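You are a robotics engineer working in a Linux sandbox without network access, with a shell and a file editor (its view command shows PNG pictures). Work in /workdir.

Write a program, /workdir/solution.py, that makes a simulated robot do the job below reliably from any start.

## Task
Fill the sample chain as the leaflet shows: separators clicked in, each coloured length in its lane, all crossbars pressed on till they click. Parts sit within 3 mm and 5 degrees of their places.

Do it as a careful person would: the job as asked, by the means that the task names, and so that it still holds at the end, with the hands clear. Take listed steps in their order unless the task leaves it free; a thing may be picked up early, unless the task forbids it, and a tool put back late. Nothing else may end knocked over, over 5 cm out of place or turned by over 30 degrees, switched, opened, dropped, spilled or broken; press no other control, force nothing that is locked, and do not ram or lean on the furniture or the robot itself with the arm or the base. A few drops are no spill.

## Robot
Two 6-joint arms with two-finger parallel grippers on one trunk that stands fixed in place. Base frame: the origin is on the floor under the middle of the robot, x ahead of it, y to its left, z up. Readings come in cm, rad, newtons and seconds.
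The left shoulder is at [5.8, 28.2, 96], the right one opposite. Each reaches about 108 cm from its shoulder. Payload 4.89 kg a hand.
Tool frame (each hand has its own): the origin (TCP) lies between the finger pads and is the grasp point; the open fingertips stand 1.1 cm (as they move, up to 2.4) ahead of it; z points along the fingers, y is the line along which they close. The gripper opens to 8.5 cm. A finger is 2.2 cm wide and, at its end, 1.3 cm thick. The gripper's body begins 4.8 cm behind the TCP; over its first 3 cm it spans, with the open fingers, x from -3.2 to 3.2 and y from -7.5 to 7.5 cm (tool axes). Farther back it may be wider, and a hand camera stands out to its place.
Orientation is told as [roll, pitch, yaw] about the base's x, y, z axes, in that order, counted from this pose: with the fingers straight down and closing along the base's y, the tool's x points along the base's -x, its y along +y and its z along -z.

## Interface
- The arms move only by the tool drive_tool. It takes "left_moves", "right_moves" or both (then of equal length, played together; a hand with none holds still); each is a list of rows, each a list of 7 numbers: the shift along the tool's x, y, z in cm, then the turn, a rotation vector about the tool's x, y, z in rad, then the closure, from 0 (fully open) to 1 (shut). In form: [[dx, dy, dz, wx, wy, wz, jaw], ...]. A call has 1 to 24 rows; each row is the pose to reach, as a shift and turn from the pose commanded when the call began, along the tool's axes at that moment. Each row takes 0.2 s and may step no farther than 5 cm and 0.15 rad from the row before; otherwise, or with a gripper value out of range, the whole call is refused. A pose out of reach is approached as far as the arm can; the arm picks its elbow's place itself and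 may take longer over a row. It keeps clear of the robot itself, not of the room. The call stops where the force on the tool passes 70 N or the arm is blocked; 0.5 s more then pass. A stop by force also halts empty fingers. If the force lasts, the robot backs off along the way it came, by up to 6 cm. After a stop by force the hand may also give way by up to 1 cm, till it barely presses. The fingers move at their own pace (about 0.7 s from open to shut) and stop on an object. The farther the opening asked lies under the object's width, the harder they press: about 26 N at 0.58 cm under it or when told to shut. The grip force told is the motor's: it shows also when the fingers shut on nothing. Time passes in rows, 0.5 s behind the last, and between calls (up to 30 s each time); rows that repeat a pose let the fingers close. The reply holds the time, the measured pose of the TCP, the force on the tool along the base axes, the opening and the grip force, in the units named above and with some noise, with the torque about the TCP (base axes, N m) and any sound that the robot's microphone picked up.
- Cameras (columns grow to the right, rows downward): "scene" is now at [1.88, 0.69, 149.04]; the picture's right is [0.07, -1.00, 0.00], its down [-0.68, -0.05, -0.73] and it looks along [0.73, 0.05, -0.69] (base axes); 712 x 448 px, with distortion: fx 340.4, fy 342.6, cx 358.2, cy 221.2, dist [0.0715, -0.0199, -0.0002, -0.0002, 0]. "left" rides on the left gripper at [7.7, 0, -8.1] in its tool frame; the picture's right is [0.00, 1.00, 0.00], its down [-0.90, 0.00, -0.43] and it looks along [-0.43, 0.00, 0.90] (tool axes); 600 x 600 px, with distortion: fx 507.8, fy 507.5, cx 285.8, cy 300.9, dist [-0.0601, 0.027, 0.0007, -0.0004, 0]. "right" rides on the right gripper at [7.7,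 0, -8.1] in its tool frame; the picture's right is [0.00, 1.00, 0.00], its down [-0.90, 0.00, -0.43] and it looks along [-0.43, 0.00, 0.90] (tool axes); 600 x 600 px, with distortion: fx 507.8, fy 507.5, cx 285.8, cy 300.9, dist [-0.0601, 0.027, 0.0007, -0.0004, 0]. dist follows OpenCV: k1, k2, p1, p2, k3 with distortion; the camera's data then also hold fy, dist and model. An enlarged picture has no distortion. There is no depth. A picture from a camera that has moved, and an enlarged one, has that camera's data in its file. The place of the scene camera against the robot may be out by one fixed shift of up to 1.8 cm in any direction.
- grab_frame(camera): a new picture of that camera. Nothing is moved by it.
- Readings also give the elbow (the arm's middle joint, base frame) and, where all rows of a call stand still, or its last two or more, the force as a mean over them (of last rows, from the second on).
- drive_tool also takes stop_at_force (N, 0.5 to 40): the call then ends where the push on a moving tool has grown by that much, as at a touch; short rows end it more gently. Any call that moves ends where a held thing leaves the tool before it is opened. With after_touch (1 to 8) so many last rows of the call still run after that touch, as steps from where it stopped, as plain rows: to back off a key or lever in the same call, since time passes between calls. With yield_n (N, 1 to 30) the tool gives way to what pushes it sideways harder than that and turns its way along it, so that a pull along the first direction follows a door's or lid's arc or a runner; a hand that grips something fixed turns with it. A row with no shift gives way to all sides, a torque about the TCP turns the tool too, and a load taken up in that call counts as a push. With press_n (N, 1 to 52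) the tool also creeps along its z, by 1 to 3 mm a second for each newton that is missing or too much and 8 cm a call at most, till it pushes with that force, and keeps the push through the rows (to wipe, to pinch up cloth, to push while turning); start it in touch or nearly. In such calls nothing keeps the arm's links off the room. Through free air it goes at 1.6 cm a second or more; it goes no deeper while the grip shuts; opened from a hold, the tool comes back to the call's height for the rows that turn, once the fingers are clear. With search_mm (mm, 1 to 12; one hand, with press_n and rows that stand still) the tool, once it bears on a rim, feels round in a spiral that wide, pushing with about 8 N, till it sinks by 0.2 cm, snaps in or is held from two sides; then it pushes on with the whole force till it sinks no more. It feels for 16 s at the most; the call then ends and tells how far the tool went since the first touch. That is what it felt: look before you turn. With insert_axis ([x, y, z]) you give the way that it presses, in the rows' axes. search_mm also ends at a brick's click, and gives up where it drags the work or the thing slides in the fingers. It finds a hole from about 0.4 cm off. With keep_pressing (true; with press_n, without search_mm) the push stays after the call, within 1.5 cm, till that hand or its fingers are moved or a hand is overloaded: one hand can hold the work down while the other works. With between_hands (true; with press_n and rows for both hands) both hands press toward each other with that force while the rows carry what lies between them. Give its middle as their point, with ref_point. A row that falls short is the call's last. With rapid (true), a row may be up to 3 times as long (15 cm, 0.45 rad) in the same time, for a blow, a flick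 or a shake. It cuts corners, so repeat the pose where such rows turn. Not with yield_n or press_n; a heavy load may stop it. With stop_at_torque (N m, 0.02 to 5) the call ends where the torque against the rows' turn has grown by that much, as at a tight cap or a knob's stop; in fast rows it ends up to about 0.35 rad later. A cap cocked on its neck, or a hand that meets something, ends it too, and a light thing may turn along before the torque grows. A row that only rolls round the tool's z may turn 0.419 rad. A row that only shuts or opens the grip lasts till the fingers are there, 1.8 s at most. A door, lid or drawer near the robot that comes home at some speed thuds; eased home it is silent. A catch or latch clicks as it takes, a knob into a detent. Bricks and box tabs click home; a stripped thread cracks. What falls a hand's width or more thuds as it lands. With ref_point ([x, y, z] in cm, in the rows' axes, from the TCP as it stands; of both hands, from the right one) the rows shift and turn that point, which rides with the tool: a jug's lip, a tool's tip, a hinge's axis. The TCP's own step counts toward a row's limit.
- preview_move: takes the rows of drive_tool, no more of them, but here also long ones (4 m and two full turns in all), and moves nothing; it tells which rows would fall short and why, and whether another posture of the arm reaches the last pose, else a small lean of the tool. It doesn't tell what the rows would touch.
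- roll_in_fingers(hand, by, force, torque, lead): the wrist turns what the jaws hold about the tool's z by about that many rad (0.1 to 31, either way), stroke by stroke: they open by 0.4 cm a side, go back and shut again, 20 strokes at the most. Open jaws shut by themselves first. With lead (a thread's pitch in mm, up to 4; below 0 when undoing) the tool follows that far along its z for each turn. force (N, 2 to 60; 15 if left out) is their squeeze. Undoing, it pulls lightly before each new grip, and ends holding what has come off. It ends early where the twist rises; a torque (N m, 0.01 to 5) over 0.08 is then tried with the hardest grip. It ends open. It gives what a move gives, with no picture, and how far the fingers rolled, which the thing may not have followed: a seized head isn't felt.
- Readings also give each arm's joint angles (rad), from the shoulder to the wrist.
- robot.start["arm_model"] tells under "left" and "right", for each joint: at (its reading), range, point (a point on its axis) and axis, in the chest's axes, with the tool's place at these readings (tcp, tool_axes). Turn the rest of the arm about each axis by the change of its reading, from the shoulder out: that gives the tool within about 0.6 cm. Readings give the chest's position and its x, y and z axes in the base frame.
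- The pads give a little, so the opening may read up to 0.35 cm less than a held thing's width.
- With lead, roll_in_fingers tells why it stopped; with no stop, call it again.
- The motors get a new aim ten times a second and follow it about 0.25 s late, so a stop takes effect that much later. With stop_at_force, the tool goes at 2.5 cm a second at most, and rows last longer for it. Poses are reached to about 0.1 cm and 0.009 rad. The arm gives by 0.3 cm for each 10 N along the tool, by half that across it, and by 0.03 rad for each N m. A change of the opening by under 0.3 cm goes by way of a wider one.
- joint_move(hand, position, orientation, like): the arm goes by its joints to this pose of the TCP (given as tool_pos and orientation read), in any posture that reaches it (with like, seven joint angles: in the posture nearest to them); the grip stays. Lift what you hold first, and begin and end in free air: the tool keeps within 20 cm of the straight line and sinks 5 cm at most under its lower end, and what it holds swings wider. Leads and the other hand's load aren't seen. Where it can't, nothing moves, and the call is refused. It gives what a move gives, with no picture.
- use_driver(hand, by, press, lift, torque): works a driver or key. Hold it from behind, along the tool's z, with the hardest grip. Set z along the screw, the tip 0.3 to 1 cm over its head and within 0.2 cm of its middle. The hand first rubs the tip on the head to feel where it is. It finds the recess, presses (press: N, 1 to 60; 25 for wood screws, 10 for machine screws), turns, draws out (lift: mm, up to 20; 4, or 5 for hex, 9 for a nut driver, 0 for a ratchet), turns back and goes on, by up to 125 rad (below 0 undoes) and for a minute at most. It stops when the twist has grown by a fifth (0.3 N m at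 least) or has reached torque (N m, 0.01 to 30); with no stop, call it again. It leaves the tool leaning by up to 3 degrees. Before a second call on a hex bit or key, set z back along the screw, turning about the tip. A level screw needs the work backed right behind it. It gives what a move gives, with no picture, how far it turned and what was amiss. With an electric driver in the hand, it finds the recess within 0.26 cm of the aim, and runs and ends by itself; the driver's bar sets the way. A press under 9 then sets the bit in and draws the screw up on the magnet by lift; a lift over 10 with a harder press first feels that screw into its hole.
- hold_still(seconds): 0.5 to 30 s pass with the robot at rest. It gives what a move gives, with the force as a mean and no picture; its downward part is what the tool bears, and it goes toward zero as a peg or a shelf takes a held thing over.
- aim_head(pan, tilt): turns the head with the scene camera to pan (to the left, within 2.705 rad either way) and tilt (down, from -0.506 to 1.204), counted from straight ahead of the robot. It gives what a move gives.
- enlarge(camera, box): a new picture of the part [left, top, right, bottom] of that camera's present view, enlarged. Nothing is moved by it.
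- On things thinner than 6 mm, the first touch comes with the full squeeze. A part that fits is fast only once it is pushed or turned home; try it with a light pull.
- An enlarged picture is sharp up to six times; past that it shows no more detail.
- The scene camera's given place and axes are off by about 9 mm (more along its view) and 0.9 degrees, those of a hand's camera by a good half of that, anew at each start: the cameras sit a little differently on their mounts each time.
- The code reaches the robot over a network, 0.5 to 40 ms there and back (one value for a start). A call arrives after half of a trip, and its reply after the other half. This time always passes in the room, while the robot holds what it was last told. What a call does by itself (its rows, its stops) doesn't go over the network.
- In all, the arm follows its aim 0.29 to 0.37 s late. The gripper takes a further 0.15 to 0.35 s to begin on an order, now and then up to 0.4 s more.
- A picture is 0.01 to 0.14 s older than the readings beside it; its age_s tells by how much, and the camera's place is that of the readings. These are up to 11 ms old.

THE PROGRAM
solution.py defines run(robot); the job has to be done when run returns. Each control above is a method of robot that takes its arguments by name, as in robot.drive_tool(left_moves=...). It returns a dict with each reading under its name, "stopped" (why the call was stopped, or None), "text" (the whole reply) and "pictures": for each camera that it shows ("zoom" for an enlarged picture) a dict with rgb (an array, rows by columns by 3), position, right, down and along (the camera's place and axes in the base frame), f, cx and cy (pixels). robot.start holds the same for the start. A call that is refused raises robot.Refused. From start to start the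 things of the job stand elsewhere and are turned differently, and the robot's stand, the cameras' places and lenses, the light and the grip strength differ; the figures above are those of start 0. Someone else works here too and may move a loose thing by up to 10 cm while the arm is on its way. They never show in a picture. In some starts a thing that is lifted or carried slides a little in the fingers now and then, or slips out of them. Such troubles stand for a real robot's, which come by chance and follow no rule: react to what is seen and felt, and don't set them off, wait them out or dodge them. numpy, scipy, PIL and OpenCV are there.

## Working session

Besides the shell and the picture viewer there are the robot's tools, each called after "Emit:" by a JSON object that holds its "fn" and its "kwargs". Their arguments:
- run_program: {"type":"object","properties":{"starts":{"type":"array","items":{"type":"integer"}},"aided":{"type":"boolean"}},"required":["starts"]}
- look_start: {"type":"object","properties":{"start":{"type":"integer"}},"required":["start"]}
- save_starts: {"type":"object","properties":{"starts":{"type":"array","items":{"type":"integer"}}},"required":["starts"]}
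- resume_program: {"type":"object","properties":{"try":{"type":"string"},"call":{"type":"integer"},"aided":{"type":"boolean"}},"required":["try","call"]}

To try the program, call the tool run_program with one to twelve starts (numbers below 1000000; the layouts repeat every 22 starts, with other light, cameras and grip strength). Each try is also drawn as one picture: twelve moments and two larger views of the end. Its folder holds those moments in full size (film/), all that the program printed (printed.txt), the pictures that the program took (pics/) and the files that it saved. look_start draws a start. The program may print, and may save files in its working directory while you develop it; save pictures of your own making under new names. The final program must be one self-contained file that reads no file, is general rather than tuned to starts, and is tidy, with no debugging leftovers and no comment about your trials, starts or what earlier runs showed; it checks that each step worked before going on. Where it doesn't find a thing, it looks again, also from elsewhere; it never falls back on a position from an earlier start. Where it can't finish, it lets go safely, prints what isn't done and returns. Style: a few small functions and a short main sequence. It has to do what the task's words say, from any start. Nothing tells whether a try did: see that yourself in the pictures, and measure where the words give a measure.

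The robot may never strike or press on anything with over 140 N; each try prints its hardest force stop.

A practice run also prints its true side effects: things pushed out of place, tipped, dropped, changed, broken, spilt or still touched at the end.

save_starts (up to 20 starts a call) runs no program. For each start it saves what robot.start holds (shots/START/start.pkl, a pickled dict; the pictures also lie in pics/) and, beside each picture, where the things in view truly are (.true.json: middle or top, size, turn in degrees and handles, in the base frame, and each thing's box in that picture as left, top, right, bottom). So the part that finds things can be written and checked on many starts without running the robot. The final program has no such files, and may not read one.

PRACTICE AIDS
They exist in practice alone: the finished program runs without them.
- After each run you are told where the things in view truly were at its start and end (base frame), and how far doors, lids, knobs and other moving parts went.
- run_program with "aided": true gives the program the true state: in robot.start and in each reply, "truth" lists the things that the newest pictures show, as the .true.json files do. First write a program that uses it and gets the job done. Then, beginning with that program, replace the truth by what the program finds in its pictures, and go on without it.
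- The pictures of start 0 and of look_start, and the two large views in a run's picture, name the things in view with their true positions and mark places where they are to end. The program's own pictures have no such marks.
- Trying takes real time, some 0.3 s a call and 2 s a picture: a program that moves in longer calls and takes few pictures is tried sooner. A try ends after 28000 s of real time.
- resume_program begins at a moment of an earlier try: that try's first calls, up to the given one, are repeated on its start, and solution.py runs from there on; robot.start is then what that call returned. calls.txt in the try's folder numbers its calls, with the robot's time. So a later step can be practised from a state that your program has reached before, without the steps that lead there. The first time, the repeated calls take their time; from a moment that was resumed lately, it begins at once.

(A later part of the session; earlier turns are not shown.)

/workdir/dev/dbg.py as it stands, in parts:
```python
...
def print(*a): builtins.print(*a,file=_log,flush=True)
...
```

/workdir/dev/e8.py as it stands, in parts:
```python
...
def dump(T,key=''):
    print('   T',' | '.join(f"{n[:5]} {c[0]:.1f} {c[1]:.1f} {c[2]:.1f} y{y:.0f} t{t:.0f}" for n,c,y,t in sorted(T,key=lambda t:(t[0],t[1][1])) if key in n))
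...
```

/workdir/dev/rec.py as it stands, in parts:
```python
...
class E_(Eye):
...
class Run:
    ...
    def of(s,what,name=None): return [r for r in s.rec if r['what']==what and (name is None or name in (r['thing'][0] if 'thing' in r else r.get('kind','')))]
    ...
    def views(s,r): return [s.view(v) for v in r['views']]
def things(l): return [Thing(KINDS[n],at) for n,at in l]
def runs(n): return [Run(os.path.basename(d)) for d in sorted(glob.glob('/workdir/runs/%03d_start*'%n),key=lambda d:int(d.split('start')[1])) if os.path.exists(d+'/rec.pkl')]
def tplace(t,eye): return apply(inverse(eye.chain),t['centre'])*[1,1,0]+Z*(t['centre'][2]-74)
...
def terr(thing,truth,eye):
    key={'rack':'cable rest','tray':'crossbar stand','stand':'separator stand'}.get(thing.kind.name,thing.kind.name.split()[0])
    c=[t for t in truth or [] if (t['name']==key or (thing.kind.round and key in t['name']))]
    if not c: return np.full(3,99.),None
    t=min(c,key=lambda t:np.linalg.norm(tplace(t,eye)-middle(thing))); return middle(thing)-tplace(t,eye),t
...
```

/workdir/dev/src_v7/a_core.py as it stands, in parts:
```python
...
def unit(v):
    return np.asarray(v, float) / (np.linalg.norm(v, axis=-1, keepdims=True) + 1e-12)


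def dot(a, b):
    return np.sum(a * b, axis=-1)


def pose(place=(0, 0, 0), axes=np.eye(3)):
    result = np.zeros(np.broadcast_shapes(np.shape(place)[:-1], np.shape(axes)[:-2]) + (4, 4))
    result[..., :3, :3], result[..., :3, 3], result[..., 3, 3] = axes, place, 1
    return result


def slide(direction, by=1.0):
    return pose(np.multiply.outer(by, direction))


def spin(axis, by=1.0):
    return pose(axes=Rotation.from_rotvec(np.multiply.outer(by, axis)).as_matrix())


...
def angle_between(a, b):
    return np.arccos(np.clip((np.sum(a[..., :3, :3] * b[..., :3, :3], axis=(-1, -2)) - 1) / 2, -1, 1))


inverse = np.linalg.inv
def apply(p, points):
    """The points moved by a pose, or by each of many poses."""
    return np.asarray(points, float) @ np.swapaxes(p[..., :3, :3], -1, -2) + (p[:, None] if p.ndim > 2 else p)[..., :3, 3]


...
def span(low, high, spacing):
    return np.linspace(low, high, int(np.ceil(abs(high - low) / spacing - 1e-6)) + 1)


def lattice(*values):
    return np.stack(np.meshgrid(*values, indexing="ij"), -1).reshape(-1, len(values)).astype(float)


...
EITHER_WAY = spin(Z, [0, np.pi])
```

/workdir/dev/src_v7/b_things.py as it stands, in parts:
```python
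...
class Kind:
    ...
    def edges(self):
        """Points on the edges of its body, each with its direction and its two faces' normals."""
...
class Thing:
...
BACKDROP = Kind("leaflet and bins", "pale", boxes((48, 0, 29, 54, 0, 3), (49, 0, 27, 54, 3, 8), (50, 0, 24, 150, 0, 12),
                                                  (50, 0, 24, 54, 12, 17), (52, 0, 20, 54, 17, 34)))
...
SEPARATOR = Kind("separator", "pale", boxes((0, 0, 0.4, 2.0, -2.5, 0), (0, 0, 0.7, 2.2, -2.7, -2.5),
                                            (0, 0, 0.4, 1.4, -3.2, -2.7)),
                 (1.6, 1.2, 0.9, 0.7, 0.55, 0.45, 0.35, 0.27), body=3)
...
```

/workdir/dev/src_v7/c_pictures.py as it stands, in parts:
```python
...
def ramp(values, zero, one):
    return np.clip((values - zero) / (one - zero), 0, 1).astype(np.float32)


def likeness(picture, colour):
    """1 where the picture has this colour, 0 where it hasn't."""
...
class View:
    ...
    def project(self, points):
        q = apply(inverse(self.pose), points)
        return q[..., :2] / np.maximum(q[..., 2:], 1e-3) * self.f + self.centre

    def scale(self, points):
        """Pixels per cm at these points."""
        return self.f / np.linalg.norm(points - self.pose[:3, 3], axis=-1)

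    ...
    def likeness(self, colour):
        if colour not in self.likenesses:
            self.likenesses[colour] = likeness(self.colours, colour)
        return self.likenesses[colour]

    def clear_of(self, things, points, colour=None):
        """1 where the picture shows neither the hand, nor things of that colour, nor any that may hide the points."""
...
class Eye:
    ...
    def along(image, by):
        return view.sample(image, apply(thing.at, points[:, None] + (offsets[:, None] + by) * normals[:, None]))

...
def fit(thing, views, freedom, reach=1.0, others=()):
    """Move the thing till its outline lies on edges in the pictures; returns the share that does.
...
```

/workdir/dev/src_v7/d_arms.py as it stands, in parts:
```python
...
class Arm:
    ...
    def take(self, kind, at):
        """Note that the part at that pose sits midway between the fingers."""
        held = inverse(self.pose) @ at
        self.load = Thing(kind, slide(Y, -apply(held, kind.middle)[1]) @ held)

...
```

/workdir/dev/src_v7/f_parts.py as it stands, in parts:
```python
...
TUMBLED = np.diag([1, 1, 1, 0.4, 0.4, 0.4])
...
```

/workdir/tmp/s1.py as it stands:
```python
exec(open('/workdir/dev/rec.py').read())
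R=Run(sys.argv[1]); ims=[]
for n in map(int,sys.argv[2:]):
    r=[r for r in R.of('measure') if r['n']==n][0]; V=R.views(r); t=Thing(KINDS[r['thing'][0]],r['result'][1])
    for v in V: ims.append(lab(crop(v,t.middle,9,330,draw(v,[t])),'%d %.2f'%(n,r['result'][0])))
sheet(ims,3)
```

View /workdir/tmp/v.png

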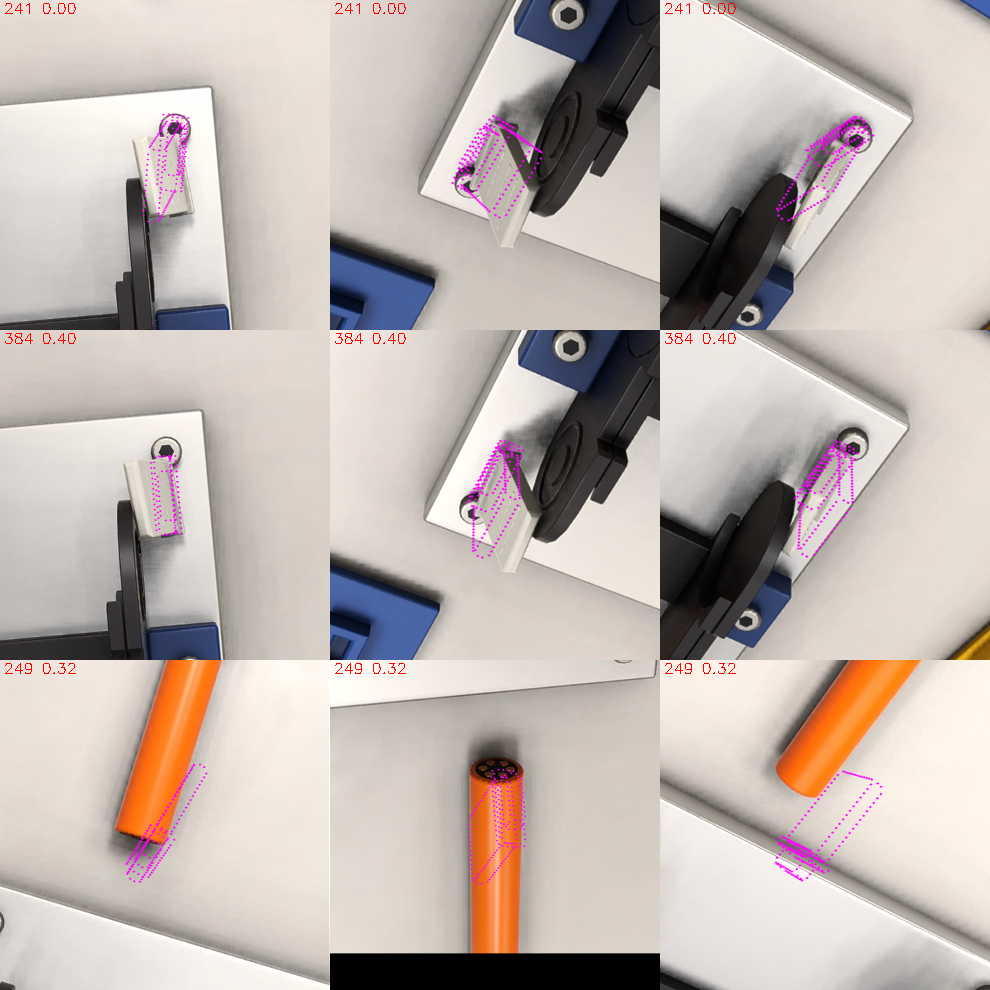

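```bash
cd /workdir; python3 tmp/lg.py 023_start57 200 900 v | cut -c1-420
```

```text
#204 Ml stand sup 0.72 (-0.89 31.41 0.61 | yaw 172 xz -0.00 yz 0.00 zz 1.00) moved 0.14 0.8s fit 0.74  
#206 PICK left sep cost 0.01 open 3.6 toolz [-0. -0. -1.]  -> (-2.60 -5.60 4.30 | 180 zz 1.00) bite 1.60  tooly [0.14 0.99 -0.] #212 grip w 2.06 f 34 tool [-5.8 29.38 4.77]  #219 press SNAP fit 0.71  
#223 PICK left sep cost 0.01 open 3.6 toolz [-0. -0. -1.]  -> (2.60 5.60 4.30 | 180 zz 1.00) bite 1.60  tooly [0.15 0.99 -0.] #229 grip w 2.00 f 34 tool [3.94 33.53 4.68]  #236 press SNAP fit 0.66  
#240 PICK left sep cost 0.01 open 3.6 toolz [-0. -0. -1.]  -> (0.00 5.60 4.30 | 180 zz 1.00) bite 1.60  tooly [0.14 0.99 -0.] #246 grip w 2.00 f 34 tool [-0.38 34.27 4.68]  #253 press SNAP fit 0.72  
#257 PICK left sep cost 0.01 open 3.6 toolz [-0. -0. -1.]  -> (-2.60 5.60 4.30 | 180 zz 1.00) bite 1.60  tooly [0.15 0.99 -0.] #263 grip w 2.03 f 34 tool [-5.03 34.87 4.64]  
Trying again: the sep slipped out. #285 M- #293 M- #301 M- #314 M- #322 M- #338 M- #346 M- 
Trying again: no sep could be found or reached. 
#382 Ml sep sup 0.49 (-1.29 -4.38 1.45 | yaw -178 xz -1.00 yz 0.09 zz -0.00) moved 3.99 5.1s 
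#389 Ml sep sup 0.53 (-1.23 -4.36 1.36 | yaw -68 xz -0.99 yz -0.06 zz -0.14) moved 0.11 5.1s fit 0.33  
#391 PICK left sep cost 2.37 open 4.6 toolz [-0.14 -0.14 -0.98]  -> (9.00 26.00 0.35 | -0 xz -1.00 yz 0.00 zz -0.00) bite 0.29  tooly [0.01 0.99 -0.14] #397 l  at [-1.26 -5.5 3.67] load None F [-0.4 0.6 1.4] w 4.58 None  4 (left hand): the force on the tool chan #398 grip w 2.39 f 34 tool [-1.24 -5.31 3.73]  
Trying again: the fingers missed the sep. #416 M- #424 M- #432 M- #440 M- #456 M- 
#464 Ml sep sup 0.49 (1.35 -4.32 1.45 | yaw 20 xz -1.00 yz -0.05 zz 0.02) moved 3.95 4.9s 
#471 Ml sep sup 0.55 (1.45 -4.32 1.45 | yaw -100 xz -0.99 yz 0.02 zz -0.11) moved 0.10 4.6s fit 0.14  
Trying again: the sep has been moved. #491 M- #499 M- 
#507 Ml sep sup 0.50 (1.30 6.89 1.49 | yaw 43 xz -1.00 yz -0.03 zz 0.02) moved 3.77 4.8s #514 M- 
The sep is not where it was. #528 M- #536 M- #544 M- #557 M- 
#565 Ml sep sup 0.40 (-2.65 7.39 4.22 | yaw -180 xz -0.09 yz 0.57 zz 0.82) moved 2.23 4.6s 
#581 Ml sep sup 0.50 (-1.30 -4.37 1.38 | yaw -170 xz -1.00 yz 0.05 zz -0.01) moved 4.02 4.5s #588 M- 
The sep is not where it was. #602 M- #610 M- #618 M- #634 M- #642 M- 
#650 Ml sep sup 0.51 (1.36 -4.29 1.46 | yaw 17 xz -1.00 yz -0.06 zz 0.02) moved 4.14 3.6s 
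#657 Ml sep sup 0.56 (1.33 -4.35 1.50 | yaw -86 xz -0.99 yz -0.01 zz -0.12) moved 0.07 3.8s fit 0.09  
Trying again: the sep has been moved. #678 M- #686 M- #694 M- #710 M- 
#718 Ml sep sup 0.47 (1.37 -4.33 1.48 | yaw 20 xz -1.00 yz -0.07 zz 0.03) moved 3.83 5.4s #725 M- 
The sep is not where it was. #739 M- #747 M- #755 M- #771 M- #779 M- 
#787 Ml sep sup 0.51 (-1.26 -4.37 1.43 | yaw -172 xz -1.00 yz 0.05 zz -0.01) moved 4.26 4.8s 
#794 Ml sep sup 0.55 (-1.15 -4.33 1.57 | yaw -114 xz -0.99 yz 0.04 zz -0.09) moved 0.18 4.0s fit 0.00  
Trying again: the sep has been moved. #815 M- #823 M- #831 M- #847 M- 
#855 Ml sep sup 0.46 (1.36 -4.32 1.45 | yaw 25 xz -1.00 yz -0.04 zz 0.02) moved 3.85 4.2s Traceback (most recent call last): File "solution.py", line 1595, in run try: globals().get('experiment',_run)(r) ~~~~~~~~~~~~~~~~~~~~~~~~~~~~~~~~^^^ File "solution.py", line 1492, in run fill(bench) ~~~~^^^^^^^ File "solution.py", line 1474, in fill advance(bench) ~~~~~~~^^^^^^^ File "solution.py", line 1533, in w pre=before(*a
```

```bash
cd /workdir; awk '/Trying/{f++} f==2' runs/023_start57/log.txt | cut -c1-150 | head -36; python3 tmp/s1.py 023_start57 285 293 382
```

```text
Trying again: the separator slipped out.
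 #266 let_go
#277 find separator x1
  candidate 1.40 (-4.20 5.60 2.80 | yaw 0 xz 0.00 yz 0.00 zz 1.00)
 #285 measure l separator sup 0.00 (-5.19 5.51 1.96 | yaw 3 xz -1.00 yz -0.00 zz -0.10) moved 1.30 4.5s
  candidate 0.29 (-4.10 2.60 2.80 | yaw 0 xz 0.00 yz 0.00 zz 1.00)
 #293 measure l separator sup 0.00 (-4.87 4.43 3.11 | yaw -93 xz -0.09 yz 0.32 zz 0.94) moved 2.01 4.7s
  candidate 0.20 (0.00 3.40 2.80 | yaw 0 xz 0.00 yz 0.00 zz 1.00)
 #301 measure l separator sup 0.00 (0.47 5.46 1.46 | yaw 151 xz -1.00 yz 0.05 zz -0.08) moved 2.50 5.6s
  candidate 0.14 (3.00 3.40 2.80 | yaw 0 xz 0.00 yz 0.00 zz 1.00)
#306 find separator x1
  candidate 1.34 (-4.20 5.40 2.80 | yaw 0 xz 0.00 yz 0.00 zz 1.00)
 #314 measure l separator sup 0.00 (-5.18 5.49 1.95 | yaw -3 xz -1.00 yz 0.01 zz -0.10) moved 1.30 5.0s
  candidate 0.37 (-4.00 8.40 2.80 | yaw 0 xz 0.00 yz 0.00 zz 1.00)
 #322 measure l separator sup 0.00 (-5.46 6.61 2.00 | yaw -90 xz 0.05 yz 0.96 zz 0.26) moved 2.44 5.4s
  candidate 0.14 (-7.10 4.60 2.80 | yaw 0 xz 0.00 yz 0.00 zz 1.00)
  candidate 0.12 (-1.40 6.50 2.80 | yaw 0 xz 0.00 yz 0.00 zz 1.00)
#328 find separator x1
  candidate 0.25 (2.40 -7.90 2.80 | yaw 0 xz 0.00 yz 0.00 zz 1.00)
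 #338 measure l separator sup 0.00 (0.09 -5.59 4.44 | yaw -1 xz -0.00 yz -0.00 zz 1.00) moved 3.65 5.3s
  candidate 0.24 (-2.60 -7.90 2.80 | yaw 0 xz 0.00 yz 0.00 zz 1.00)
 #346 measure l separator sup 0.00 (-0.91 -4.36 1.46 | yaw 39 xz -1.00 yz -0.02 zz 0.02) moved 4.14 5.1s
  candidate 0.07 (-0.10 -6.20 2.80 | yaw 0 xz 0.00 yz 0.00 zz 1.00)
  candidate 0.06 (-0.10 -9.60 2.80 | yaw 0 xz 0.00 yz 0.00 zz 1.00)
#351 find separator x1
  candidate 0.09 (1.30 26.60 2.80 | yaw 0 xz 0.00 yz 0.00 zz 1.00)
  candidate 0.06 (-3.20 27.20 2.80 | yaw 0 xz 0.00 yz 0.00 zz 1.00)
  candidate 0.04 (2.10 32.00 2.80 | yaw 0 xz 0.00 yz 0.00 zz 1.00)
  candidate 0.03 (-2.40 32.70 2.80 | yaw 0 xz 0.00 yz 0.00 zz 1.00)
#357 find separator x1
  candidate 0.00 (-5.90 -36.60 2.80 | yaw 0 xz 0.00 yz 0.00 zz 1.00)
  candidate 0.00 (1.90 -35.90 2.80 | yaw 0 xz 0.00 yz 0.00 zz 1.00)
  candidate 0.00 (20.50 -27.80 2.80 | yaw 0 xz 0.00 yz 0.00 zz 1.00)
  candidate 0.00 (4.90 -36.10 2.80 | yaw 0 xz 0.00 yz 0.00 zz 1.00)
#357 t778 real 1013 cpu 139 rss 283 ADVANCE separator [-2.6  5.6  4.3] seated 5
```

View /workdir/tmp/v.png

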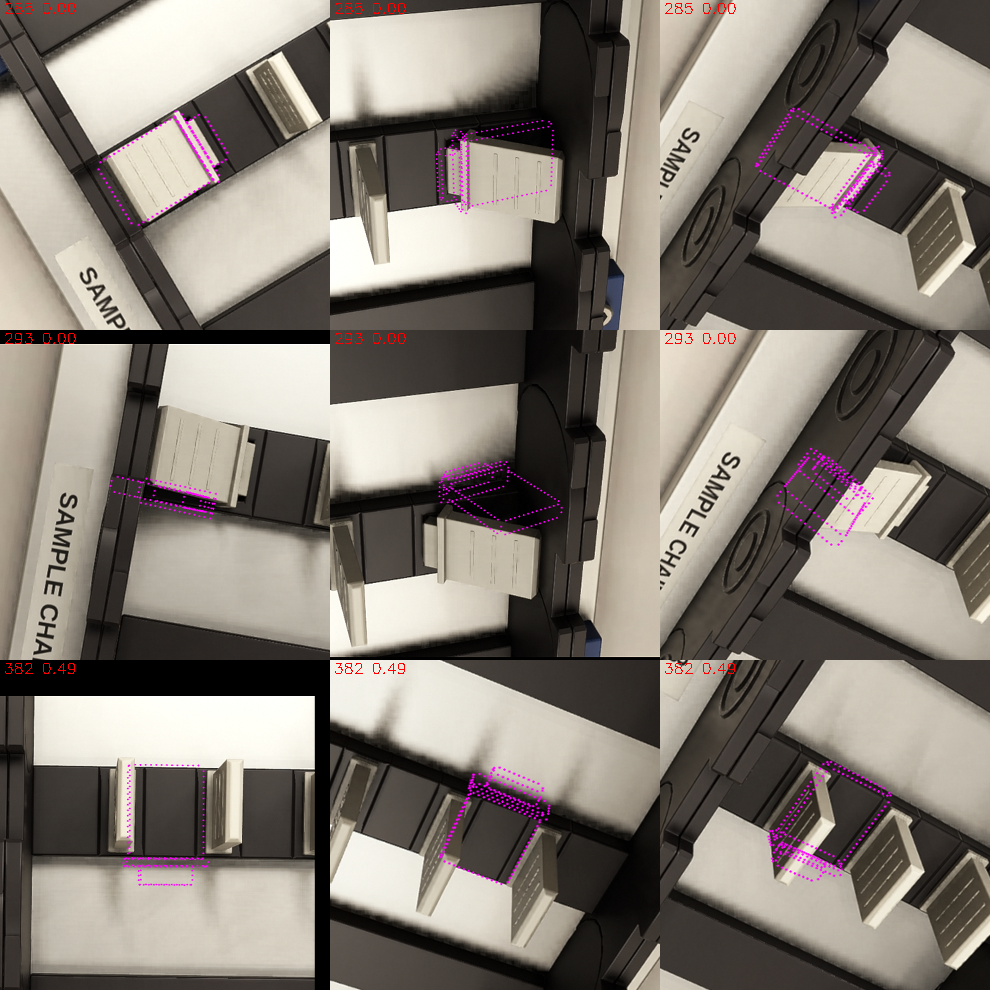

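```bash
cd /workdir; cat > tmp/ds.py <<'EOF'
exec(open('/workdir/dev/rec.py').read())
for n in range(18,24):
    for R in runs(n):
        M=R.of('measure','separator')
        if not M: continue
        near=[]
        for r in M:
            t=Thing(SEPARATOR,r['thing'][1]); v=r['views'][0]; e=E_(v['name'],v['chain'],v['mount'],v['tint'])
            err,tt=terr(t,r.get('truth'),e); near.append(np.linalg.norm(err[:2]))
        print(R.name,R.ok,len(M),'with truth near:',sum(d<2.5 for d in near),'sup>.45:',sum(r['result'][0]>.45 for r in M))
EOF
python3 tmp/ds.py; ls tmp/*.py | tr '\n' ' '; du -sh runs
```

```text
018_start1 True 24 with truth near: 20 sup>.45: 24
018_start4 True 10 with truth near: 10 sup>.45: 10
018_start6 True 23 with truth near: 19 sup>.45: 23
018_start7 True 21 with truth near: 21 sup>.45: 21
018_start9 True 25 with truth near: 20 sup>.45: 25
018_start16 True 24 with truth near: 19 sup>.45: 24
018_start19 True 1 with truth near: 1 sup>.45: 1
019_start23 True 25 with truth near: 14 sup>.45: 13
019_start25 True 19 with truth near: 13 sup>.45: 12
019_start26 True 65 with truth near: 36 sup>.45: 14
019_start29 True 35 with truth near: 24 sup>.45: 15
019_start30 True 27 with truth near: 19 sup>.45: 15
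019_start34 True 14 with truth near: 14 sup>.45: 13
019_start35 True 16 with truth near: 14 sup>.45: 14
019_start36 True 15 with truth near: 15 sup>.45: 15
019_start37 True 13 with truth near: 13 sup>.45: 12
019_start38 True 50 with truth near: 31 sup>.45: 30
020_start1 True 13 with truth near: 13 sup>.45: 12
020_start4 True 17 with truth near: 17 sup>.45: 17
020_start7 True 16 with truth near: 15 sup>.45: 15
020_start8 True 17 with truth near: 16 sup>.45: 17
020_start12 True 14 with truth near: 14 sup>.45: 13
020_start13 True 14 with truth near: 12 sup>.45: 13
020_start15 True 6 with truth near: 5 sup>.45: 5
020_start16 True 13 with truth near: 13 sup>.45: 12
021_start1 True 21 with truth near: 21 sup>.45: 21
021_start3 True 30 with truth near: 30 sup>.45: 28
021_start6 True 42 with truth near: 34 sup>.45: 38
021_start7 True 22 with truth near: 22 sup>.45: 22
021_start8 True 173 with truth near: 110 sup>.45: 17
021_start12 True 16 with truth near: 16 sup>.45: 16
021_start13 True 21 with truth near: 20 sup>.45: 20
021_start14 True 58 with truth near: 39 sup>.45: 35
021_start15 True 38 with truth near: 31 sup>.45: 31
021_start16 True 24 with truth near: 24 sup>.45: 24
022_start21 True 1 with truth near: 0 sup>.45: 1
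023_start57 True 52 with truth near: 0 sup>.45: 12
023_start59 True 8 with truth near: 0 sup>.45: 5
023_start61 True 88 with truth near: 0 sup>.45: 0
023_start63 True 12 with truth near: 0 sup>.45: 10
tmp/a.py tmp/b.py tmp/b1.py tmp/b2.py tmp/c.py tmp/d1.py tmp/ds.py tmp/e.py tmp/ed.py tmp/f1.py tmp/f2.py tmp/f3.py tmp/f4.py tmp/g1.py tmp/g2.py tmp/g3.py tmp/g_old.py tmp/lg.py tmp/m1.py tmp/mm.py tmp/mont.py tmp/p1.py tmp/p2.py tmp/p3.py tmp/p4.py tmp/r1.py tmp/reach.py tmp/s1.py tmp/s2.py tmp/s3.py tmp/t1.py tmp/t2.py tmp/t3.py tmp/tr.py tmp/v1.py 4.6G	runs
```

```bash
cd /workdir; for s in 59 63 60; do echo "== $s"; n=$(grep -n -m1 Trying runs/023_start$s/log.txt | cut -d: -f1); python3 tmp/lg.py 023_start$s 0 900 | awk '/Trying/{f=1} f' | grep -v "bite 1.60.*SNAP" | cut -c1-330 | head -42; done
```

```text
== 59
Trying again: the sep slipped out. 
#326 Ml sep sup 0.66 (-3.91 15.00 1.27 | yaw 41 xz -1.00 yz -0.05 zz -0.05) moved 2.16 5.1s 
#326 DRAG left sep at (-2.33 14.88 4.08 | yaw 180 xz 0.00 yz 0.00 zz -1.00) by [3.12 1.8 0.] 
#340 Ml sep sup 0.67 (-2.65 15.87 1.20 | yaw -7 xz -1.00 yz 0.00 zz -0.06) moved 1.34 6.4s fit 0.78  
#342 PICK left sep cost 1.86 open 3.1 toolz [0.06 -0.01 -1.]  -> (-3.00 30.00 0.35 | -90 xz -1.00 yz 0.00 zz -0.00) bite 0.55  tooly [0.07 1. -0.] #349 grip w 2.20 f 34 tool [-0.16 15.65 3.37]  #350 put_down 
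#362 Ml sep sup 0.64 (-2.94 30.20 0.20 | yaw -82 xz -1.00 yz -0.01 zz -0.07) moved 0.28 5.0s fit 0.84  
#364 PICK left sep cost 6.18 open 3.6 toolz [0.01 -0.76 -0.65]  -> (-1.00 28.00 3.20 | 0 zz 1.00) bite 0.29  tooly [-1. -0.01 -0.01] #371 grip w 2.06 f 34 tool [-3. 30.69 2.34]  #372 put_down 
#385 Ml sep sup 0.57 (-0.83 27.93 3.16 | yaw 3 xz -0.00 yz 0.01 zz 1.00) moved 0.21 5.2s fit 0.69  
#387 PICK left sep cost 0.00 open 3.6 toolz [-0. 0.01 -1.]  -> (-2.60 5.60 4.30 | 0 zz 1.00) bite 1.60  tooly [-0.05 1. 0.01] #393 grip w 1.98 f 34 tool [-0.86 27.87 3.98]  
Trying again: the sep slipped out. #410 M- #418 M- #426 M- 
#434 Ml sep sup 0.52 (-2.26 8.30 4.20 | yaw -178 xz -0.02 yz 0.09 zz 1.00) moved 1.40 4.9s fit 0.75  
#453 PICK left blue length cost 1.27 open 2.6 toolz [0.39 0.01 -0.92]  -> (-1.30 0.00 2.90 | 90 zz 1.00) bite 1.15  tooly [0.92 0.03 0.39] #460 grip w 1.17 f 34 tool [22.44 3.06 3.43]  
#475 Ml blue length sup 0.98 (-1.20 -0.05 2.18 | yaw 90 xz 0.00 yz 0.00 zz 1.00) moved 0.12 4.2s fit 1.00  
#477 PICK left green length cost 2.66 open 2.1 toolz [-0. 0. -1.]  -> (3.90 0.00 5.90 | 90 zz 1.00) bite 1.15  tooly [1. 0.03 -0.] #483 grip w 1.17 f 34 tool [12.31 1.84 3.73]  
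#498 Ml green length sup 0.97 (4.03 0.03 2.18 | yaw 90 xz -0.00 yz -0.00 zz 1.00) moved 0.14 4.2s fit 0.84  
#500 PICK left orange length cost 2.31 open 3.0 toolz [0.2 0.01 -0.98]  -> (-3.90 0.00 5.80 | 90 zz 1.00) bite 1.35  tooly [0.98 0.03 0.2] #506 grip w 1.60 f 34 tool [15.54 1.83 3.87]  
#521 Ml orange length sup 0.98 (-3.62 0.03 2.38 | yaw 90 xz 0.00 yz -0.00 zz 1.00) moved 0.29 4.6s 
#521 DRAG left orange length at (-3.17 8.41 5.57 | yaw 180 xz 0.00 yz 0.00 zz -1.00) by [-0.57 -0.03 0.] 
#535 Ml orange length sup 0.91 (-3.93 0.07 2.38 | yaw 90 xz 0.00 yz -0.00 zz 1.00) moved 0.14 4.9s fit 0.78  
#538 PICK left grey length cost 4.46 open 2.8 toolz [0.18 -0.39 -0.9]  -> (1.30 0.00 4.50 | 90 zz 1.00) bite 0.76  tooly [0.98 -0.01 0.2] #545 grip w 1.39 f 34 tool [27.64 16.62 2.9]  
#558 Ml grey length sup 0.68 (1.35 0.04 2.28 | yaw 90 xz 0.00 yz 0.00 zz 1.00) moved 0.07 4.8s 
#565 Ml crossbar sup 0.86 (-0.90 22.08 1.27 | yaw 0 xz 0.00 yz -0.00 zz 1.00) moved 0.16 4.3s fit 0.93  
#567 PICK left crossbar cost 0.32 open 3.4 toolz [-0.2 -0. -0.98]  -> (0.00 -5.60 5.00 | 0 zz 1.00) bite 0.90  tooly [-0.01 1. -0.] #573 grip w 2.03 f 34 tool [0.42 22.08 3.06]  #576 gauge fit crossbar sup 0.84 step [-0.01 0.04 -0.03 0. -0. -0.] #582 press SNAP fit 0.91  
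#586 PICK left crossbar cost 0.34 open 3.4 toolz [0.12 -0.16 -0.98]  -> (0.00 5.60 5.00 | 180 zz 1.00) bite 0.90  tooly [0.78 0.62 -0.] #592 grip w 2.01 f 33 tool [-9.85 -25.21 2.89]  #595 gauge fit crossbar sup 0.41 step [-0.11 -0.02 0.04 -0. -0.01 -0.] #601 press SNAP fit 0.96  
#606 PICK right crossbar cost 0.19 open 3.4 toolz [-0. 0.04 -1.]  -> (0.00 0.00 5.00 | 180 zz 1.00) bite 0.90  tooly [1. 0.05 -0.] #612 grip w 2.01 f 34 tool [11.72 -39.65 2.93]  #615 gauge fit crossbar sup 0.73 step [-0.04 -0.02 0.07 -0. 0.02 -0.] #621 press SNAP fit 1.00  
#625 PICK right crossbar cost 0.40 open 3.4 toolz [0. 0. -1.]  -> (0.00 11.20 5.00 | 180 zz 1.00) bite 0.90  tooly [1. 0. 0.] #631 grip w 2.01 f 33 tool [6.41 -29.23 3.87]  #634 gauge fit crossbar sup 0.45 step [0.05 0.02 -0.05 0. -0.02 0.] #640 press SNAP fit 0.83  
#644 PICK right crossbar cost 0.89 open 3.4 toolz [0.11 0.16 -0.98]  -> (0.00 -11.20 5.00 | 0 zz 1.00) bite 0.90  tooly [-0.82 0.58 0.] #650 grip w 2.01 f 33 tool [24.18 -25.9 2.96]  #653 gauge fit crossbar sup 0.56 step [-0.01 0.01 0.03 -0. -0. 0.] #659 press SNAP 
The chain is filled. END #666 real 1717 cpu 270 rss 291 
== 63
Trying again: the sep slipped out. 
#242 Mr sep sup 0.59 (-2.35 -8.81 1.22 | yaw 84 xz -0.96 yz 0.01 zz -0.29) moved 1.94 4.3s 
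#242 DRAG right sep at (-2.29 -7.38 4.41 | yaw 180 xz 0.00 yz 0.00 zz -1.00) by [-0. -3.6 0.] 
#256 Mr sep sup 0.45 (-2.25 -6.41 2.18 | yaw 84 xz -0.95 yz -0.02 zz 0.31) moved 5.41 5.0s 
#263 Mr sep sup 0.63 (-2.34 -8.84 1.20 | yaw 92 xz -0.95 yz -0.02 zz -0.30) moved 2.61 4.4s 
#263 DRAG right sep at (-2.26 -7.42 4.41 | yaw 180 xz 0.00 yz 0.00 zz -1.00) by [-0. -3.6 0.] 
#277 Mr sep sup 0.39 (-2.07 -7.81 4.17 | yaw 90 xz -0.04 yz 0.03 zz 1.00) moved 4.89 5.5s 
The sep is not where it was. 
#290 Mr sep sup 0.59 (-2.15 -8.67 1.18 | yaw 93 xz -0.95 yz -0.01 zz -0.32) moved 1.89 5.4s 
#290 DRAG right sep at (-1.54 -6.66 4.42 | yaw -150 xz 0.00 yz 0.00 zz -1.00) by [-0. -3.6 0.] 
#307 Ml sep sup 0.45 (-2.11 -6.23 2.22 | yaw 89 xz -0.94 yz -0.01 zz 0.33) moved 5.44 5.0s 
The sep is not where it was. 
#322 Mr sep sup 0.58 (-2.16 -8.66 1.18 | yaw 91 xz -0.95 yz -0.01 zz -0.31) moved 1.99 4.3s 
#322 DRAG right sep at (-1.85 -8.70 4.15 | yaw 180 xz 0.00 yz 0.20 zz -0.98) by [-1. 1.73 0.] 
#335 Mr sep sup 0.64 (-2.19 -8.56 1.18 | yaw 92 xz -0.94 yz -0.01 zz -0.34) moved 0.50 5.0s 
#335 DRAG right sep at (-2.49 -6.27 4.45 | yaw 180 xz 0.00 yz 0.00 zz -1.00) by [-1. 1.73 0.] 
#349 Mr sep sup 0.67 (-3.18 -7.12 1.77 | yaw 99 xz -1.00 yz -0.02 zz -0.10) moved 0.60 4.3s fit 0.82  
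#354 PICK left sep cost 2.99 open 3.7 toolz [-0.02 0.1 -1.]  -> (11.00 30.00 0.35 | 90 xz -1.00 yz 0.00 zz -0.00) bite 0.32  tooly [-0. 1. 0.1] #361 grip w 3.25 f 26 tool [-3.48 -5.94 3.85]  #362 put_down fit 0.84  
#425 Ml sep sup 0.66 (11.07 30.04 0.22 | yaw 110 xz -1.00 yz -0.02 zz -0.05) moved 0.24 4.4s fit 0.81  
#427 PICK left sep cost 1.49 open 3.6 toolz [-0.02 0.05 -1.]  -> (3.00 22.00 0.35 | -0 xz -1.00 yz 0.00 zz -0.00) bite 0.55  tooly [-1. -0.01 0.02] #434 grip w 2.20 f 27 tool [11.12 32.96 2.39]  #435 put_down 
#447 Ml sep sup 0.63 (3.11 21.87 0.21 | yaw -14 xz -1.00 yz 0.03 zz -0.09) moved 0.26 4.5s fit 0.78  
#449 PICK left sep cost 6.39 open 3.6 toolz [0.63 0.01 -0.77]  -> (5.00 24.00 3.20 | -90 zz 1.00) bite 0.28  tooly [-0.04 1. -0.03] #456 grip w 2.01 f 27 tool [3.3 21.85 2.52]  #457 put_down 
#470 Ml sep sup 0.57 (5.24 23.71 3.16 | yaw -88 xz -0.01 yz 0.01 zz 1.00) moved 0.33 5.1s fit 0.73  
#490 PICK left grey length cost 1.35 open 2.3 toolz [0.2 0. -0.98]  -> (1.30 0.00 3.00 | 90 zz 1.00) bite 1.25  tooly [0.98 0.01 0.2] #496 grip w 1.38 f 27 tool [20.13 5.02 4.09]  
#511 Ml grey length sup 0.66 (1.45 -0.03 2.28 | yaw 90 xz -0.00 yz 0.00 zz 1.00) moved 0.16 4.2s fit 1.00  
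#513 PICK left blue length cost 1.84 open 2.6 toolz [0.39 0. -0.92]  -> (-1.30 0.00 3.80 | 90 zz 1.00) bite 1.15  tooly [0.92 0.01 0.39] #520 grip w 1.15 f 27 tool [23.5 4.95 3.45]  
#535 Ml blue length sup 0.94 (-1.23 0.02 2.19 | yaw 90 xz -0.00 yz -0.00 zz 1.00) moved 0.07 4.1s fit 1.00  
#537 PICK left green length cost 2.69 open 2.1 toolz [0. -0. -1.]  -> (3.90 0.00 5.90 | 90 zz 1.00) bite 1.15  tooly [1. 0. 0.] #543 grip w 1.18 f 26 tool [13.2 4.1 3.85]  
#557 Ml green length sup 0.95 (3.90 -0.04 2.18 | yaw 90 xz -0.00 yz -0.00 zz 1.00) moved 0.05 3.9s fit 0.95  
#559 PICK left orange length cost 2.34 open 3.0 toolz [0.2 0. -0.98]  -> (-3.90 0.00 5.80 | 90 zz 1.00) bite 1.35  tooly [0.98 0. 0.2] #565 grip w 1.61 f 27 tool [16.52 4.04 4.03]  
#580 Ml orange length sup 0.86 (-3.75 0.07 2.38 | yaw 90 xz 0.00 yz 0.00 zz 1.00) moved 0.17 4.3s 
#580 DRAG right orange length at (-3.32 -8.38 5.57 | yaw 180 xz 0.00 yz 0.00 zz -1.00) by [-0.31 -0.07 0.] 
#598 Ml orange length sup 1.00 (-4.14 0.02 2.38 | yaw 90 xz -0.00 yz -0.00 zz 1.00) moved 0.17 3.7s 
#598 DRAG left orange length at (-3.69 8.41 5.57 | yaw 180 xz 0.00 yz 0.00 zz -1.00) by [0.48 -0.02 0.] 
#612 Ml orange length sup 0.87 (-3.75 0.02 2.38 | yaw 90 xz -0.00 yz 0.00 zz 1.00) moved 0.14 4.5s 
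#620 Ml crossbar sup 0.86 (14.87 26.12 1.27 | yaw -0 xz 0.00 yz -0.00 zz 1.00) moved 0.15 4.6s fit 0.96  
#623 PICK left crossbar cost 0.34 open 3.4 toolz [0.2 -0. -0.98]  -> (0.00 -5.60 5.00 | 0 zz 1.00) bite 0.90  tooly [0. 1. -0.] #629 grip w 1.99 f 26 tool [13.56 26.11 2.95]  #632 gauge fit crossbar sup 0.57 step [0.12 -0.05 -0.01 -0. -0. 0.] #638 press SNAP fit 0.94  
#644 PICK right crossbar cost 0.44 open 3.4 toolz [0.17 0.1 -0.98]  -> (0.00 5.60 5.00 | 0 zz 1.00) bite 0.90  tooly [-0.52 0.85 -0.] #650 grip w 2.01 f 27 tool [16.85 -39.84 3.07]  #653 gauge fit crossbar sup 0.65 step [-0.05 0.06 0.02 0. -0. -0.] #659 press SNAP fit 0.89  
#663 PICK right crossbar cost 0.35 open 3.4 toolz [-0.03 0.23 -0.97]  -> (0.00 0.00 5.00 | 0 zz 1.00) bite 0.90  tooly [-0.72 0.67 0.18] #669 grip w 2.03 f 27 tool [-1.52 -34.48 3.56]  #672 gauge fit crossbar sup 0.72 step [-0.01 0.09 -0.03 0. 0.05 -0.] #678 press SNAP fit 0.88  
#682 PICK right crossbar cost 0.60 open 3.4 toolz [0.21 -0.17 -0.96]  -> (0.00 11.20 5.00 | 0 zz 1.00) bite 0.89  tooly [-0.66 0.71 -0.26] #688 grip w 1.99 f 27 tool [14.22 -22.77 3.99]  #691 gauge fit crossbar sup 0.30 step [-0.09 0.04 0.01 0. 0.01 -0.] #697 press SNAP fit 0.11  
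Trying again: the crossbar has been moved. 
#715 Mr crossbar sup 0.86 (-9.88 -20.67 -0.01 | yaw 101 xz 0.00 yz -0.00 zz -1.00) moved 1.33 3.2s fit 0.28  
== 60
Trying again: the fingers missed the crossbar. 
#477 Mr crossbar sup 0.84 (29.19 -27.76 1.27 | yaw 70 xz 0.00 yz -0.00 zz 1.00) moved 0.14 4.1s fit 0.79  
#479 PICK right crossbar cost 2.18 open 3.4 toolz [0.25 0.12 -0.96]  -> (0.00 11.20 5.00 | 0 zz 1.00) bite 0.40  tooly [-0.92 0.34 -0.2] #486 grip w 2.04 f 45 tool [28.54 -28.66 3.06]  #489 gauge fit crossbar sup 0.40 step [0.04 -0.01 0. 0. -0. 0.] #493 press SNAP 
#502 Mr crossbar sup 0.74 (19.82 -28.31 1.03 | yaw 91 xz 0.00 yz 0.94 zz 0.35) moved 1.14 3.3s 
#502 DRAG right crossbar at (19.19 -28.62 4.26 | yaw -90 xz 0.00 yz 0.00 zz -1.00) by [-2.2 -0.05 0.] 
#515 Mr crossbar sup 0.67 (18.74 -28.30 1.27 | yaw 91 xz -0.00 yz 0.00 zz 1.00) moved 0.81 4.1s fit 0.71  
#517 PICK right crossbar cost 0.45 open 3.4 toolz [-0. -0. -1.]  -> (0.00 -11.20 5.00 | 180 zz 1.00) bite 0.75  tooly [1. 0.02 -0.] #524 grip w 2.03 f 45 tool [18.84 -28.85 3.02]  #527 gauge fit crossbar sup 0.78 step [-0.02 0.07 -0.01 0. -0.03 0.] #533 press [0.14 -11.23 5.04] #534 press [0.2 -11.19 4.69] #539 gauge fit crossba
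The chain is filled. END #553 real 1437 cpu 192 rss 235 
```

```bash
cd /workdir; cat > tmp/ds.py <<'EOF'
exec(open('/workdir/dev/rec.py').read())
D=[]
for n in (18,19,20,21):
    for R in runs(n):
        seen=[]
        for r in R.of('measure','separator'):
            if not r.get('truth'): continue
            v=r['views'][0]; e=E_(v['name'],v['chain'],v['mount'],v['tint']); t=Thing(SEPARATOR,r['thing'][1]); O=things(r['others'])
            T=[(tplace(x,e),x) for x in r['truth'] if x['name']=='separator']
            T=[(p,x) for p,x in T if not any(o.kind is SEPARATOR and np.linalg.norm(o.middle-p)<.6 for o in O)]
            d=[np.linalg.norm((p-t.middle)[:2]) for p,x in T]
            if d and min(d)<2.3:
                p,x=T[np.argmin(d)]
                if any(np.linalg.norm(p-q)<.3 for q in seen): continue
                seen.append(p); D.append((R.name,r['n'],'pos',p,x['tilt'],x['yaw']))
            elif not d or min(d)>4.5:
                if any(np.linalg.norm(t.middle-q)<1.5 for q in seen): continue
                seen.append(t.middle); D.append((R.name,r['n'],'neg',None,None,None))
D+=[('023_start57',285,'pos',np.array([-3.6,5.6,2.5]),60,0),('023_start57',314,'pos',np.array([-3.6,5.6,2.5]),60,0),('023_start61',241,'pos',np.array([6.4,16,2.6]),15,0),('023_start61',384,'pos',np.array([6.4,16,2.6]),15,0)]
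D+=[('023_start57',n,'neg',None,None,None) for n in (301,338,346,382,389,464,471,507,657)]+[('023_start61',n,'neg',None,None,None) for n in (249,299,307,315,429)]
pickle.dump(D,open('/workdir/tmp/ds.pkl','wb'))
P=[d for d in D if d[2]=='pos']; print(len(P),len(D)-len(P))
print('tilt',np.histogram([d[4] for d in P],[0,3,10,20,35,50,65,80,86,96,110,130,181]))
print('z',np.histogram([d[3][2] for d in P],[0,.5,1,1.5,2,2.5,3,3.5,4,6]))
print('in chain',sum((abs(d[3][:2])<[8,18.5]).all() for d in P))
print([r for r in R.of('measure','separator')][0]['truth'][0])
EOF
python3 tmp/ds.py
```

```text
328 100
tilt (array([ 42,   3,   3,   0,   0,   5,  23,   7, 214,  27,   1,   3]), array([  0,   3,  10,  20,  35,  50,  65,  80,  86,  96, 110, 130, 181]))
z (array([ 43,  15, 139,  92,   9,  20,  10,   0,   0]), array([0. , 0.5, 1. , 1.5, 2. , 2.5, 3. , 3.5, 4. , 6. ]))
in chain 225
{'name': 'orange servo cable sample', 'centre': [92.3, 4.1, 76.2], 'size': [34.0, 1.6, 1.6], 'yaw': -95.0, 'tilt': 0, 'foot_top_z': [75.4, 77.0]}
```

```bash
cd /workdir; cat > tmp/sep2.py <<'EOF'
P=dict(cell=0.14,tol=0.14,base=0.45,dens=0.0,dark=1.0,n=10,reach=2.4)

@functools.cache
def tumbles():
    """Every way up of a separator, in steps of some 13 degrees, with its middle at the origin."""
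    heading, tilt = np.transpose([(heading, tilt) for tilt in np.arange(15) * np.pi / 14
                                  for heading in span(0, 2 * np.pi, 0.23 / (np.sin(tilt) + 0.01))[1:]])
    turns = (spin(Z, heading) @ spin(Y, tilt))[:, None] @ spin(Z, np.arange(12) * np.pi / 12)
    return turns.reshape(-1, 4, 4) @ slide(-SEPARATOR.middle)

def evidence(view, place, others):
    """Maps of the picture round that place: edges across each of eight directions, then the lack of a lit pale face."""
    du, dv = (cv2.Sobel(view.colours.mean(2), -1, *order, scale=1 / 8) for order in ((1, 0), (0, 1)))
    clear, angle = ramp(np.hypot(du, dv), 0.008, 0.03), np.arctan2(dv, du)
    disc = cv2.getStructuringElement(cv2.MORPH_ELLIPSE, (2 * round(P['tol'] * float(view.scale(place))) + 1,) * 2)
    maps = [cv2.dilate(clear * np.cos(angle - k * np.pi / 8) ** 8, disc) for k in range(8)]
    k=int(float(view.scale(place))*2)
    maps = [m-P['base']-P['dens']*cv2.blur(m,(k,k)) for m in maps]
    maps.append(P['dark'] * (view.likeness('pale') * ramp(view.colours.max(2), 0.35, 0.55) - 1))
    return np.array(maps) * view.clear_of(others, place + lattice([-2.2,2.2],[-2.2,2.2],[0]) + 0 * Z)

FACE = np.vstack([lattice([-0.2, 0.2], [-0.6, 0.6], [-0.4, -1.2, -2.0]), lattice([0], [-1, 1], [-0.4, -1.2, -2.0]), lattice([0], [-0.6, 0, 0.6], [0])])
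FACE_N = unit(FACE * (abs(FACE) == [0.2, 1, 9]) + Z * (FACE[:, 2:] == 0))

def separator_guesses(place, views, others):
    place = place * [1, 1, 0] + 2.0 * Z
    poses = slide(place) @ tumbles()
    shifts = lattice(span(-P['reach'], P['reach'], 0.2), span(-P['reach'], P['reach'], 0.2), span(-1.8, 3.0, 0.2))
    points, tangents, first, second = (each[::2] for each in SEPARATOR.edges)
    per_view = []
    for view in views:
        k = 1 / (P['cell'] * float(view.scale(place))); origin = view.project(place); half = int(5.0 / P['cell']); rim = int(2.6 / P['cell'])
        size = 2 * (half + rim) + 1
        warp = np.array([[k, 0, half + rim - k * origin[0]], [0, k, half + rim - k * origin[1]]])
        maps = np.array([cv2.warpAffine(cv2.GaussianBlur(m, (0, 0), 0.4 / k), warp, (size, size)) for m in evidence(view, place, others)] + [np.zeros((size, size))])
        windows = np.lib.stride_tricks.sliding_window_view(np.int8(np.rint(maps * 60)), (2 * half + 1,) * 2, axis=(1, 2))
        camera = apply(inverse(poses), view.pose[None, :3, 3])
        shown = (dot(first, camera - points) > 0) | (dot(second, camera - points) > 0)
        pixels = view.project(apply(poses, points)); along = view.project(apply(poses, points + 0.1 * tangents)) - pixels
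        layer = np.where(shown, np.rint(np.arctan2(along[..., 0], -along[..., 1]) * 8 / np.pi) % 8, 9)
        lit = (dot(FACE_N, camera - FACE) > 5) & (poses[:, 2, :3] @ FACE_N.T > 0.5)
        pixels = np.hstack([pixels, view.project(apply(poses, FACE))]); layer = np.hstack([layer, np.where(lit, 8, 9)]).astype(int)
        cells = np.int32(np.rint((pixels - origin) * k)) + rim
        offsets = np.clip(np.int32(np.rint((view.project(place + shifts) - origin) * k)) + half, 0, 2 * half)
        per_view.append((windows, layer, cells, offsets @ [1, 2 * half + 1]))
    best, where = np.zeros(len(poses)), np.zeros(len(poses), int)
    for n in range(len(poses)):
        score = 0
        for windows, layer, cells, offsets in per_view:
            used = layer[n] < 9
            score = score + windows[layer[n, used], cells[n, used, 1], cells[n, used, 0]].sum(0, dtype=np.int16).take(offsets)
        where[n] = score.argmax(); best[n] = score[where[n]]
    order = np.argsort(-best)[:300]
    found = []
    for n in order:
        at = slide(shifts[where[n]]) @ poses[n]
        if not any(abs(apply(at, SEPARATOR.middle) - apply(o, SEPARATOR.middle)).max() < 0.5 and angle_between(o, at @ EITHER_WAY).min() < 0.4 for o, _ in found):
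            found.append((at, best[n] / 60))
    return found[:P['n']]
EOF
cat > tmp/ev.py <<'EOF'
exec(open('/workdir/dev/rec.py').read()); cv2.setNumThreads(1)
exec(open('/workdir/tmp/sep2.py').read())
D=pickle.load(open('/workdir/tmp/ds.pkl','rb')); RUN=functools.lru_cache(2)(Run)
def load(d):
    R=RUN(d[0]); r=[r for r in R.of('measure') if r['n']==d[1]][0]
    return r,R.views(r),[t for t in things(r['others']) if t.kind is not BACKDROP]
def right(d,at):
    return d[2]=='pos' and np.linalg.norm(apply(at,SEPARATOR.middle)-d[3])<.35 and abs(np.degrees(np.arccos(at[2,2]))-d[4])<14
if __name__=='__main__':
  for d in D[-18:-8]+D[::60]:
    r,V,O=load(d); t=time.time(); G=separator_guesses(Thing(SEPARATOR,r['thing'][1]).middle,V,O); t=time.time()-t
    out=[]
    for at,s in G:
        th=Thing(SEPARATOR,at); f=fit(th,V,TUMBLED,.4,O); out.append('%s%.0f/%.2f'%('*'*int(right(d,th.at)),s,f*.75))
    print(d[0],d[1],d[2],d[4],'%.1fs'%t,' '.join(out),flush=True)
EOF
OMP_NUM_THREADS=1 python3 tmp/ev.py; python3 -c "
exec(open('/workdir/dev/rec.py').read()); print(SEPARATOR.edges.shape)"
```

```text
023_start57 285 pos 60 4.7s 111/0.44 109/0.35 *107/0.46 104/0.52 *103/0.49 98/0.45 98/0.45 97/0.47 97/0.53 96/0.38
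023_start57 314 pos 60 5.3s 114/0.38 *109/0.54 109/0.37 103/0.54 99/0.46 99/0.43 *98/0.46 98/0.36 97/0.48 97/0.36
023_start61 241 pos 15 4.8s *107/0.55 *102/0.38 98/0.36 *94/0.41 91/0.38 91/0.31 *89/0.42 89/0.36 87/0.40 84/0.39
023_start61 384 pos 15 4.0s *105/0.55 *97/0.37 95/0.37 *93/0.38 91/0.38 88/0.40 85/0.33 84/0.37 83/0.38 83/0.35
023_start57 301 neg None 5.2s 98/0.40 97/0.39 95/0.43 90/0.35 89/0.44 89/0.40 88/0.63 88/0.46 88/0.40 88/0.43
023_start57 338 neg None 4.6s 99/0.48 96/0.56 92/0.49 90/0.48 87/0.41 87/0.44 84/0.49 83/0.32 83/0.41 83/0.38
023_start57 346 neg None 4.7s 84/0.00 83/0.43 81/0.44 81/0.37 78/0.42 77/0.41 77/0.27 74/0.45 74/0.48 74/0.34
023_start57 382 neg None 5.4s 85/0.57 82/0.43 82/0.39 81/0.39 80/0.37 79/0.35 76/0.29 73/0.48 73/0.39 72/0.46
023_start57 389 neg None 5.3s 58/0.55 54/0.43 53/0.34 53/0.45 52/0.29 52/0.40 50/0.36 50/0.40 50/0.43 50/0.00
023_start57 464 neg None 4.6s 61/0.43 61/0.49 55/0.43 55/0.35 54/0.59 51/0.40 51/0.39 50/0.30 50/0.31 50/0.41
018_start1 163 pos 67 5.5s *126/0.59 *125/0.59 *110/0.58 *105/0.58 *100/0.51 100/0.42 *100/0.59 91/0.41 89/0.47 85/0.49
018_start19 238 pos 0 5.8s *139/0.55 *131/0.49 130/0.50 125/0.51 124/0.49 122/0.50 119/0.47 118/0.38 117/0.43 117/0.44
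019_start29 474 neg None 5.2s 88/0.44 88/0.33 87/0.46 85/0.38 85/0.47 83/0.08 82/0.45 81/0.10 81/0.38 81/0.35
019_start38 425 neg None 5.0s 66/0.00 65/0.00 63/0.00 62/0.00 61/0.00 61/0.00 58/0.00 50/0.00 45/0.00 45/0.00
020_start16 198 pos 94 4.8s *142/0.66 *141/0.65 *138/0.64 *130/0.66 *115/0.54 112/0.39 *109/0.65 *108/0.63 107/0.40 106/0.38
021_start7 205 pos 0 5.3s *128/0.59 *121/0.58 117/0.50 116/0.52 *106/0.45 *104/0.47 102/0.46 96/0.43 95/0.46 94/0.43
021_start14 248 neg None 5.8s 92/0.31 83/0.29 80/0.34 76/0.33 73/0.00 72/0.34 69/0.38 69/0.41 65/0.22 64/0.34
023_start57 471 neg None 6.1s 61/0.37 58/0.40 55/0.42 55/0.36 53/0.36 52/0.53 52/0.35 51/0.50 51/0.48 50/0.40
(4, 256, 3)
```

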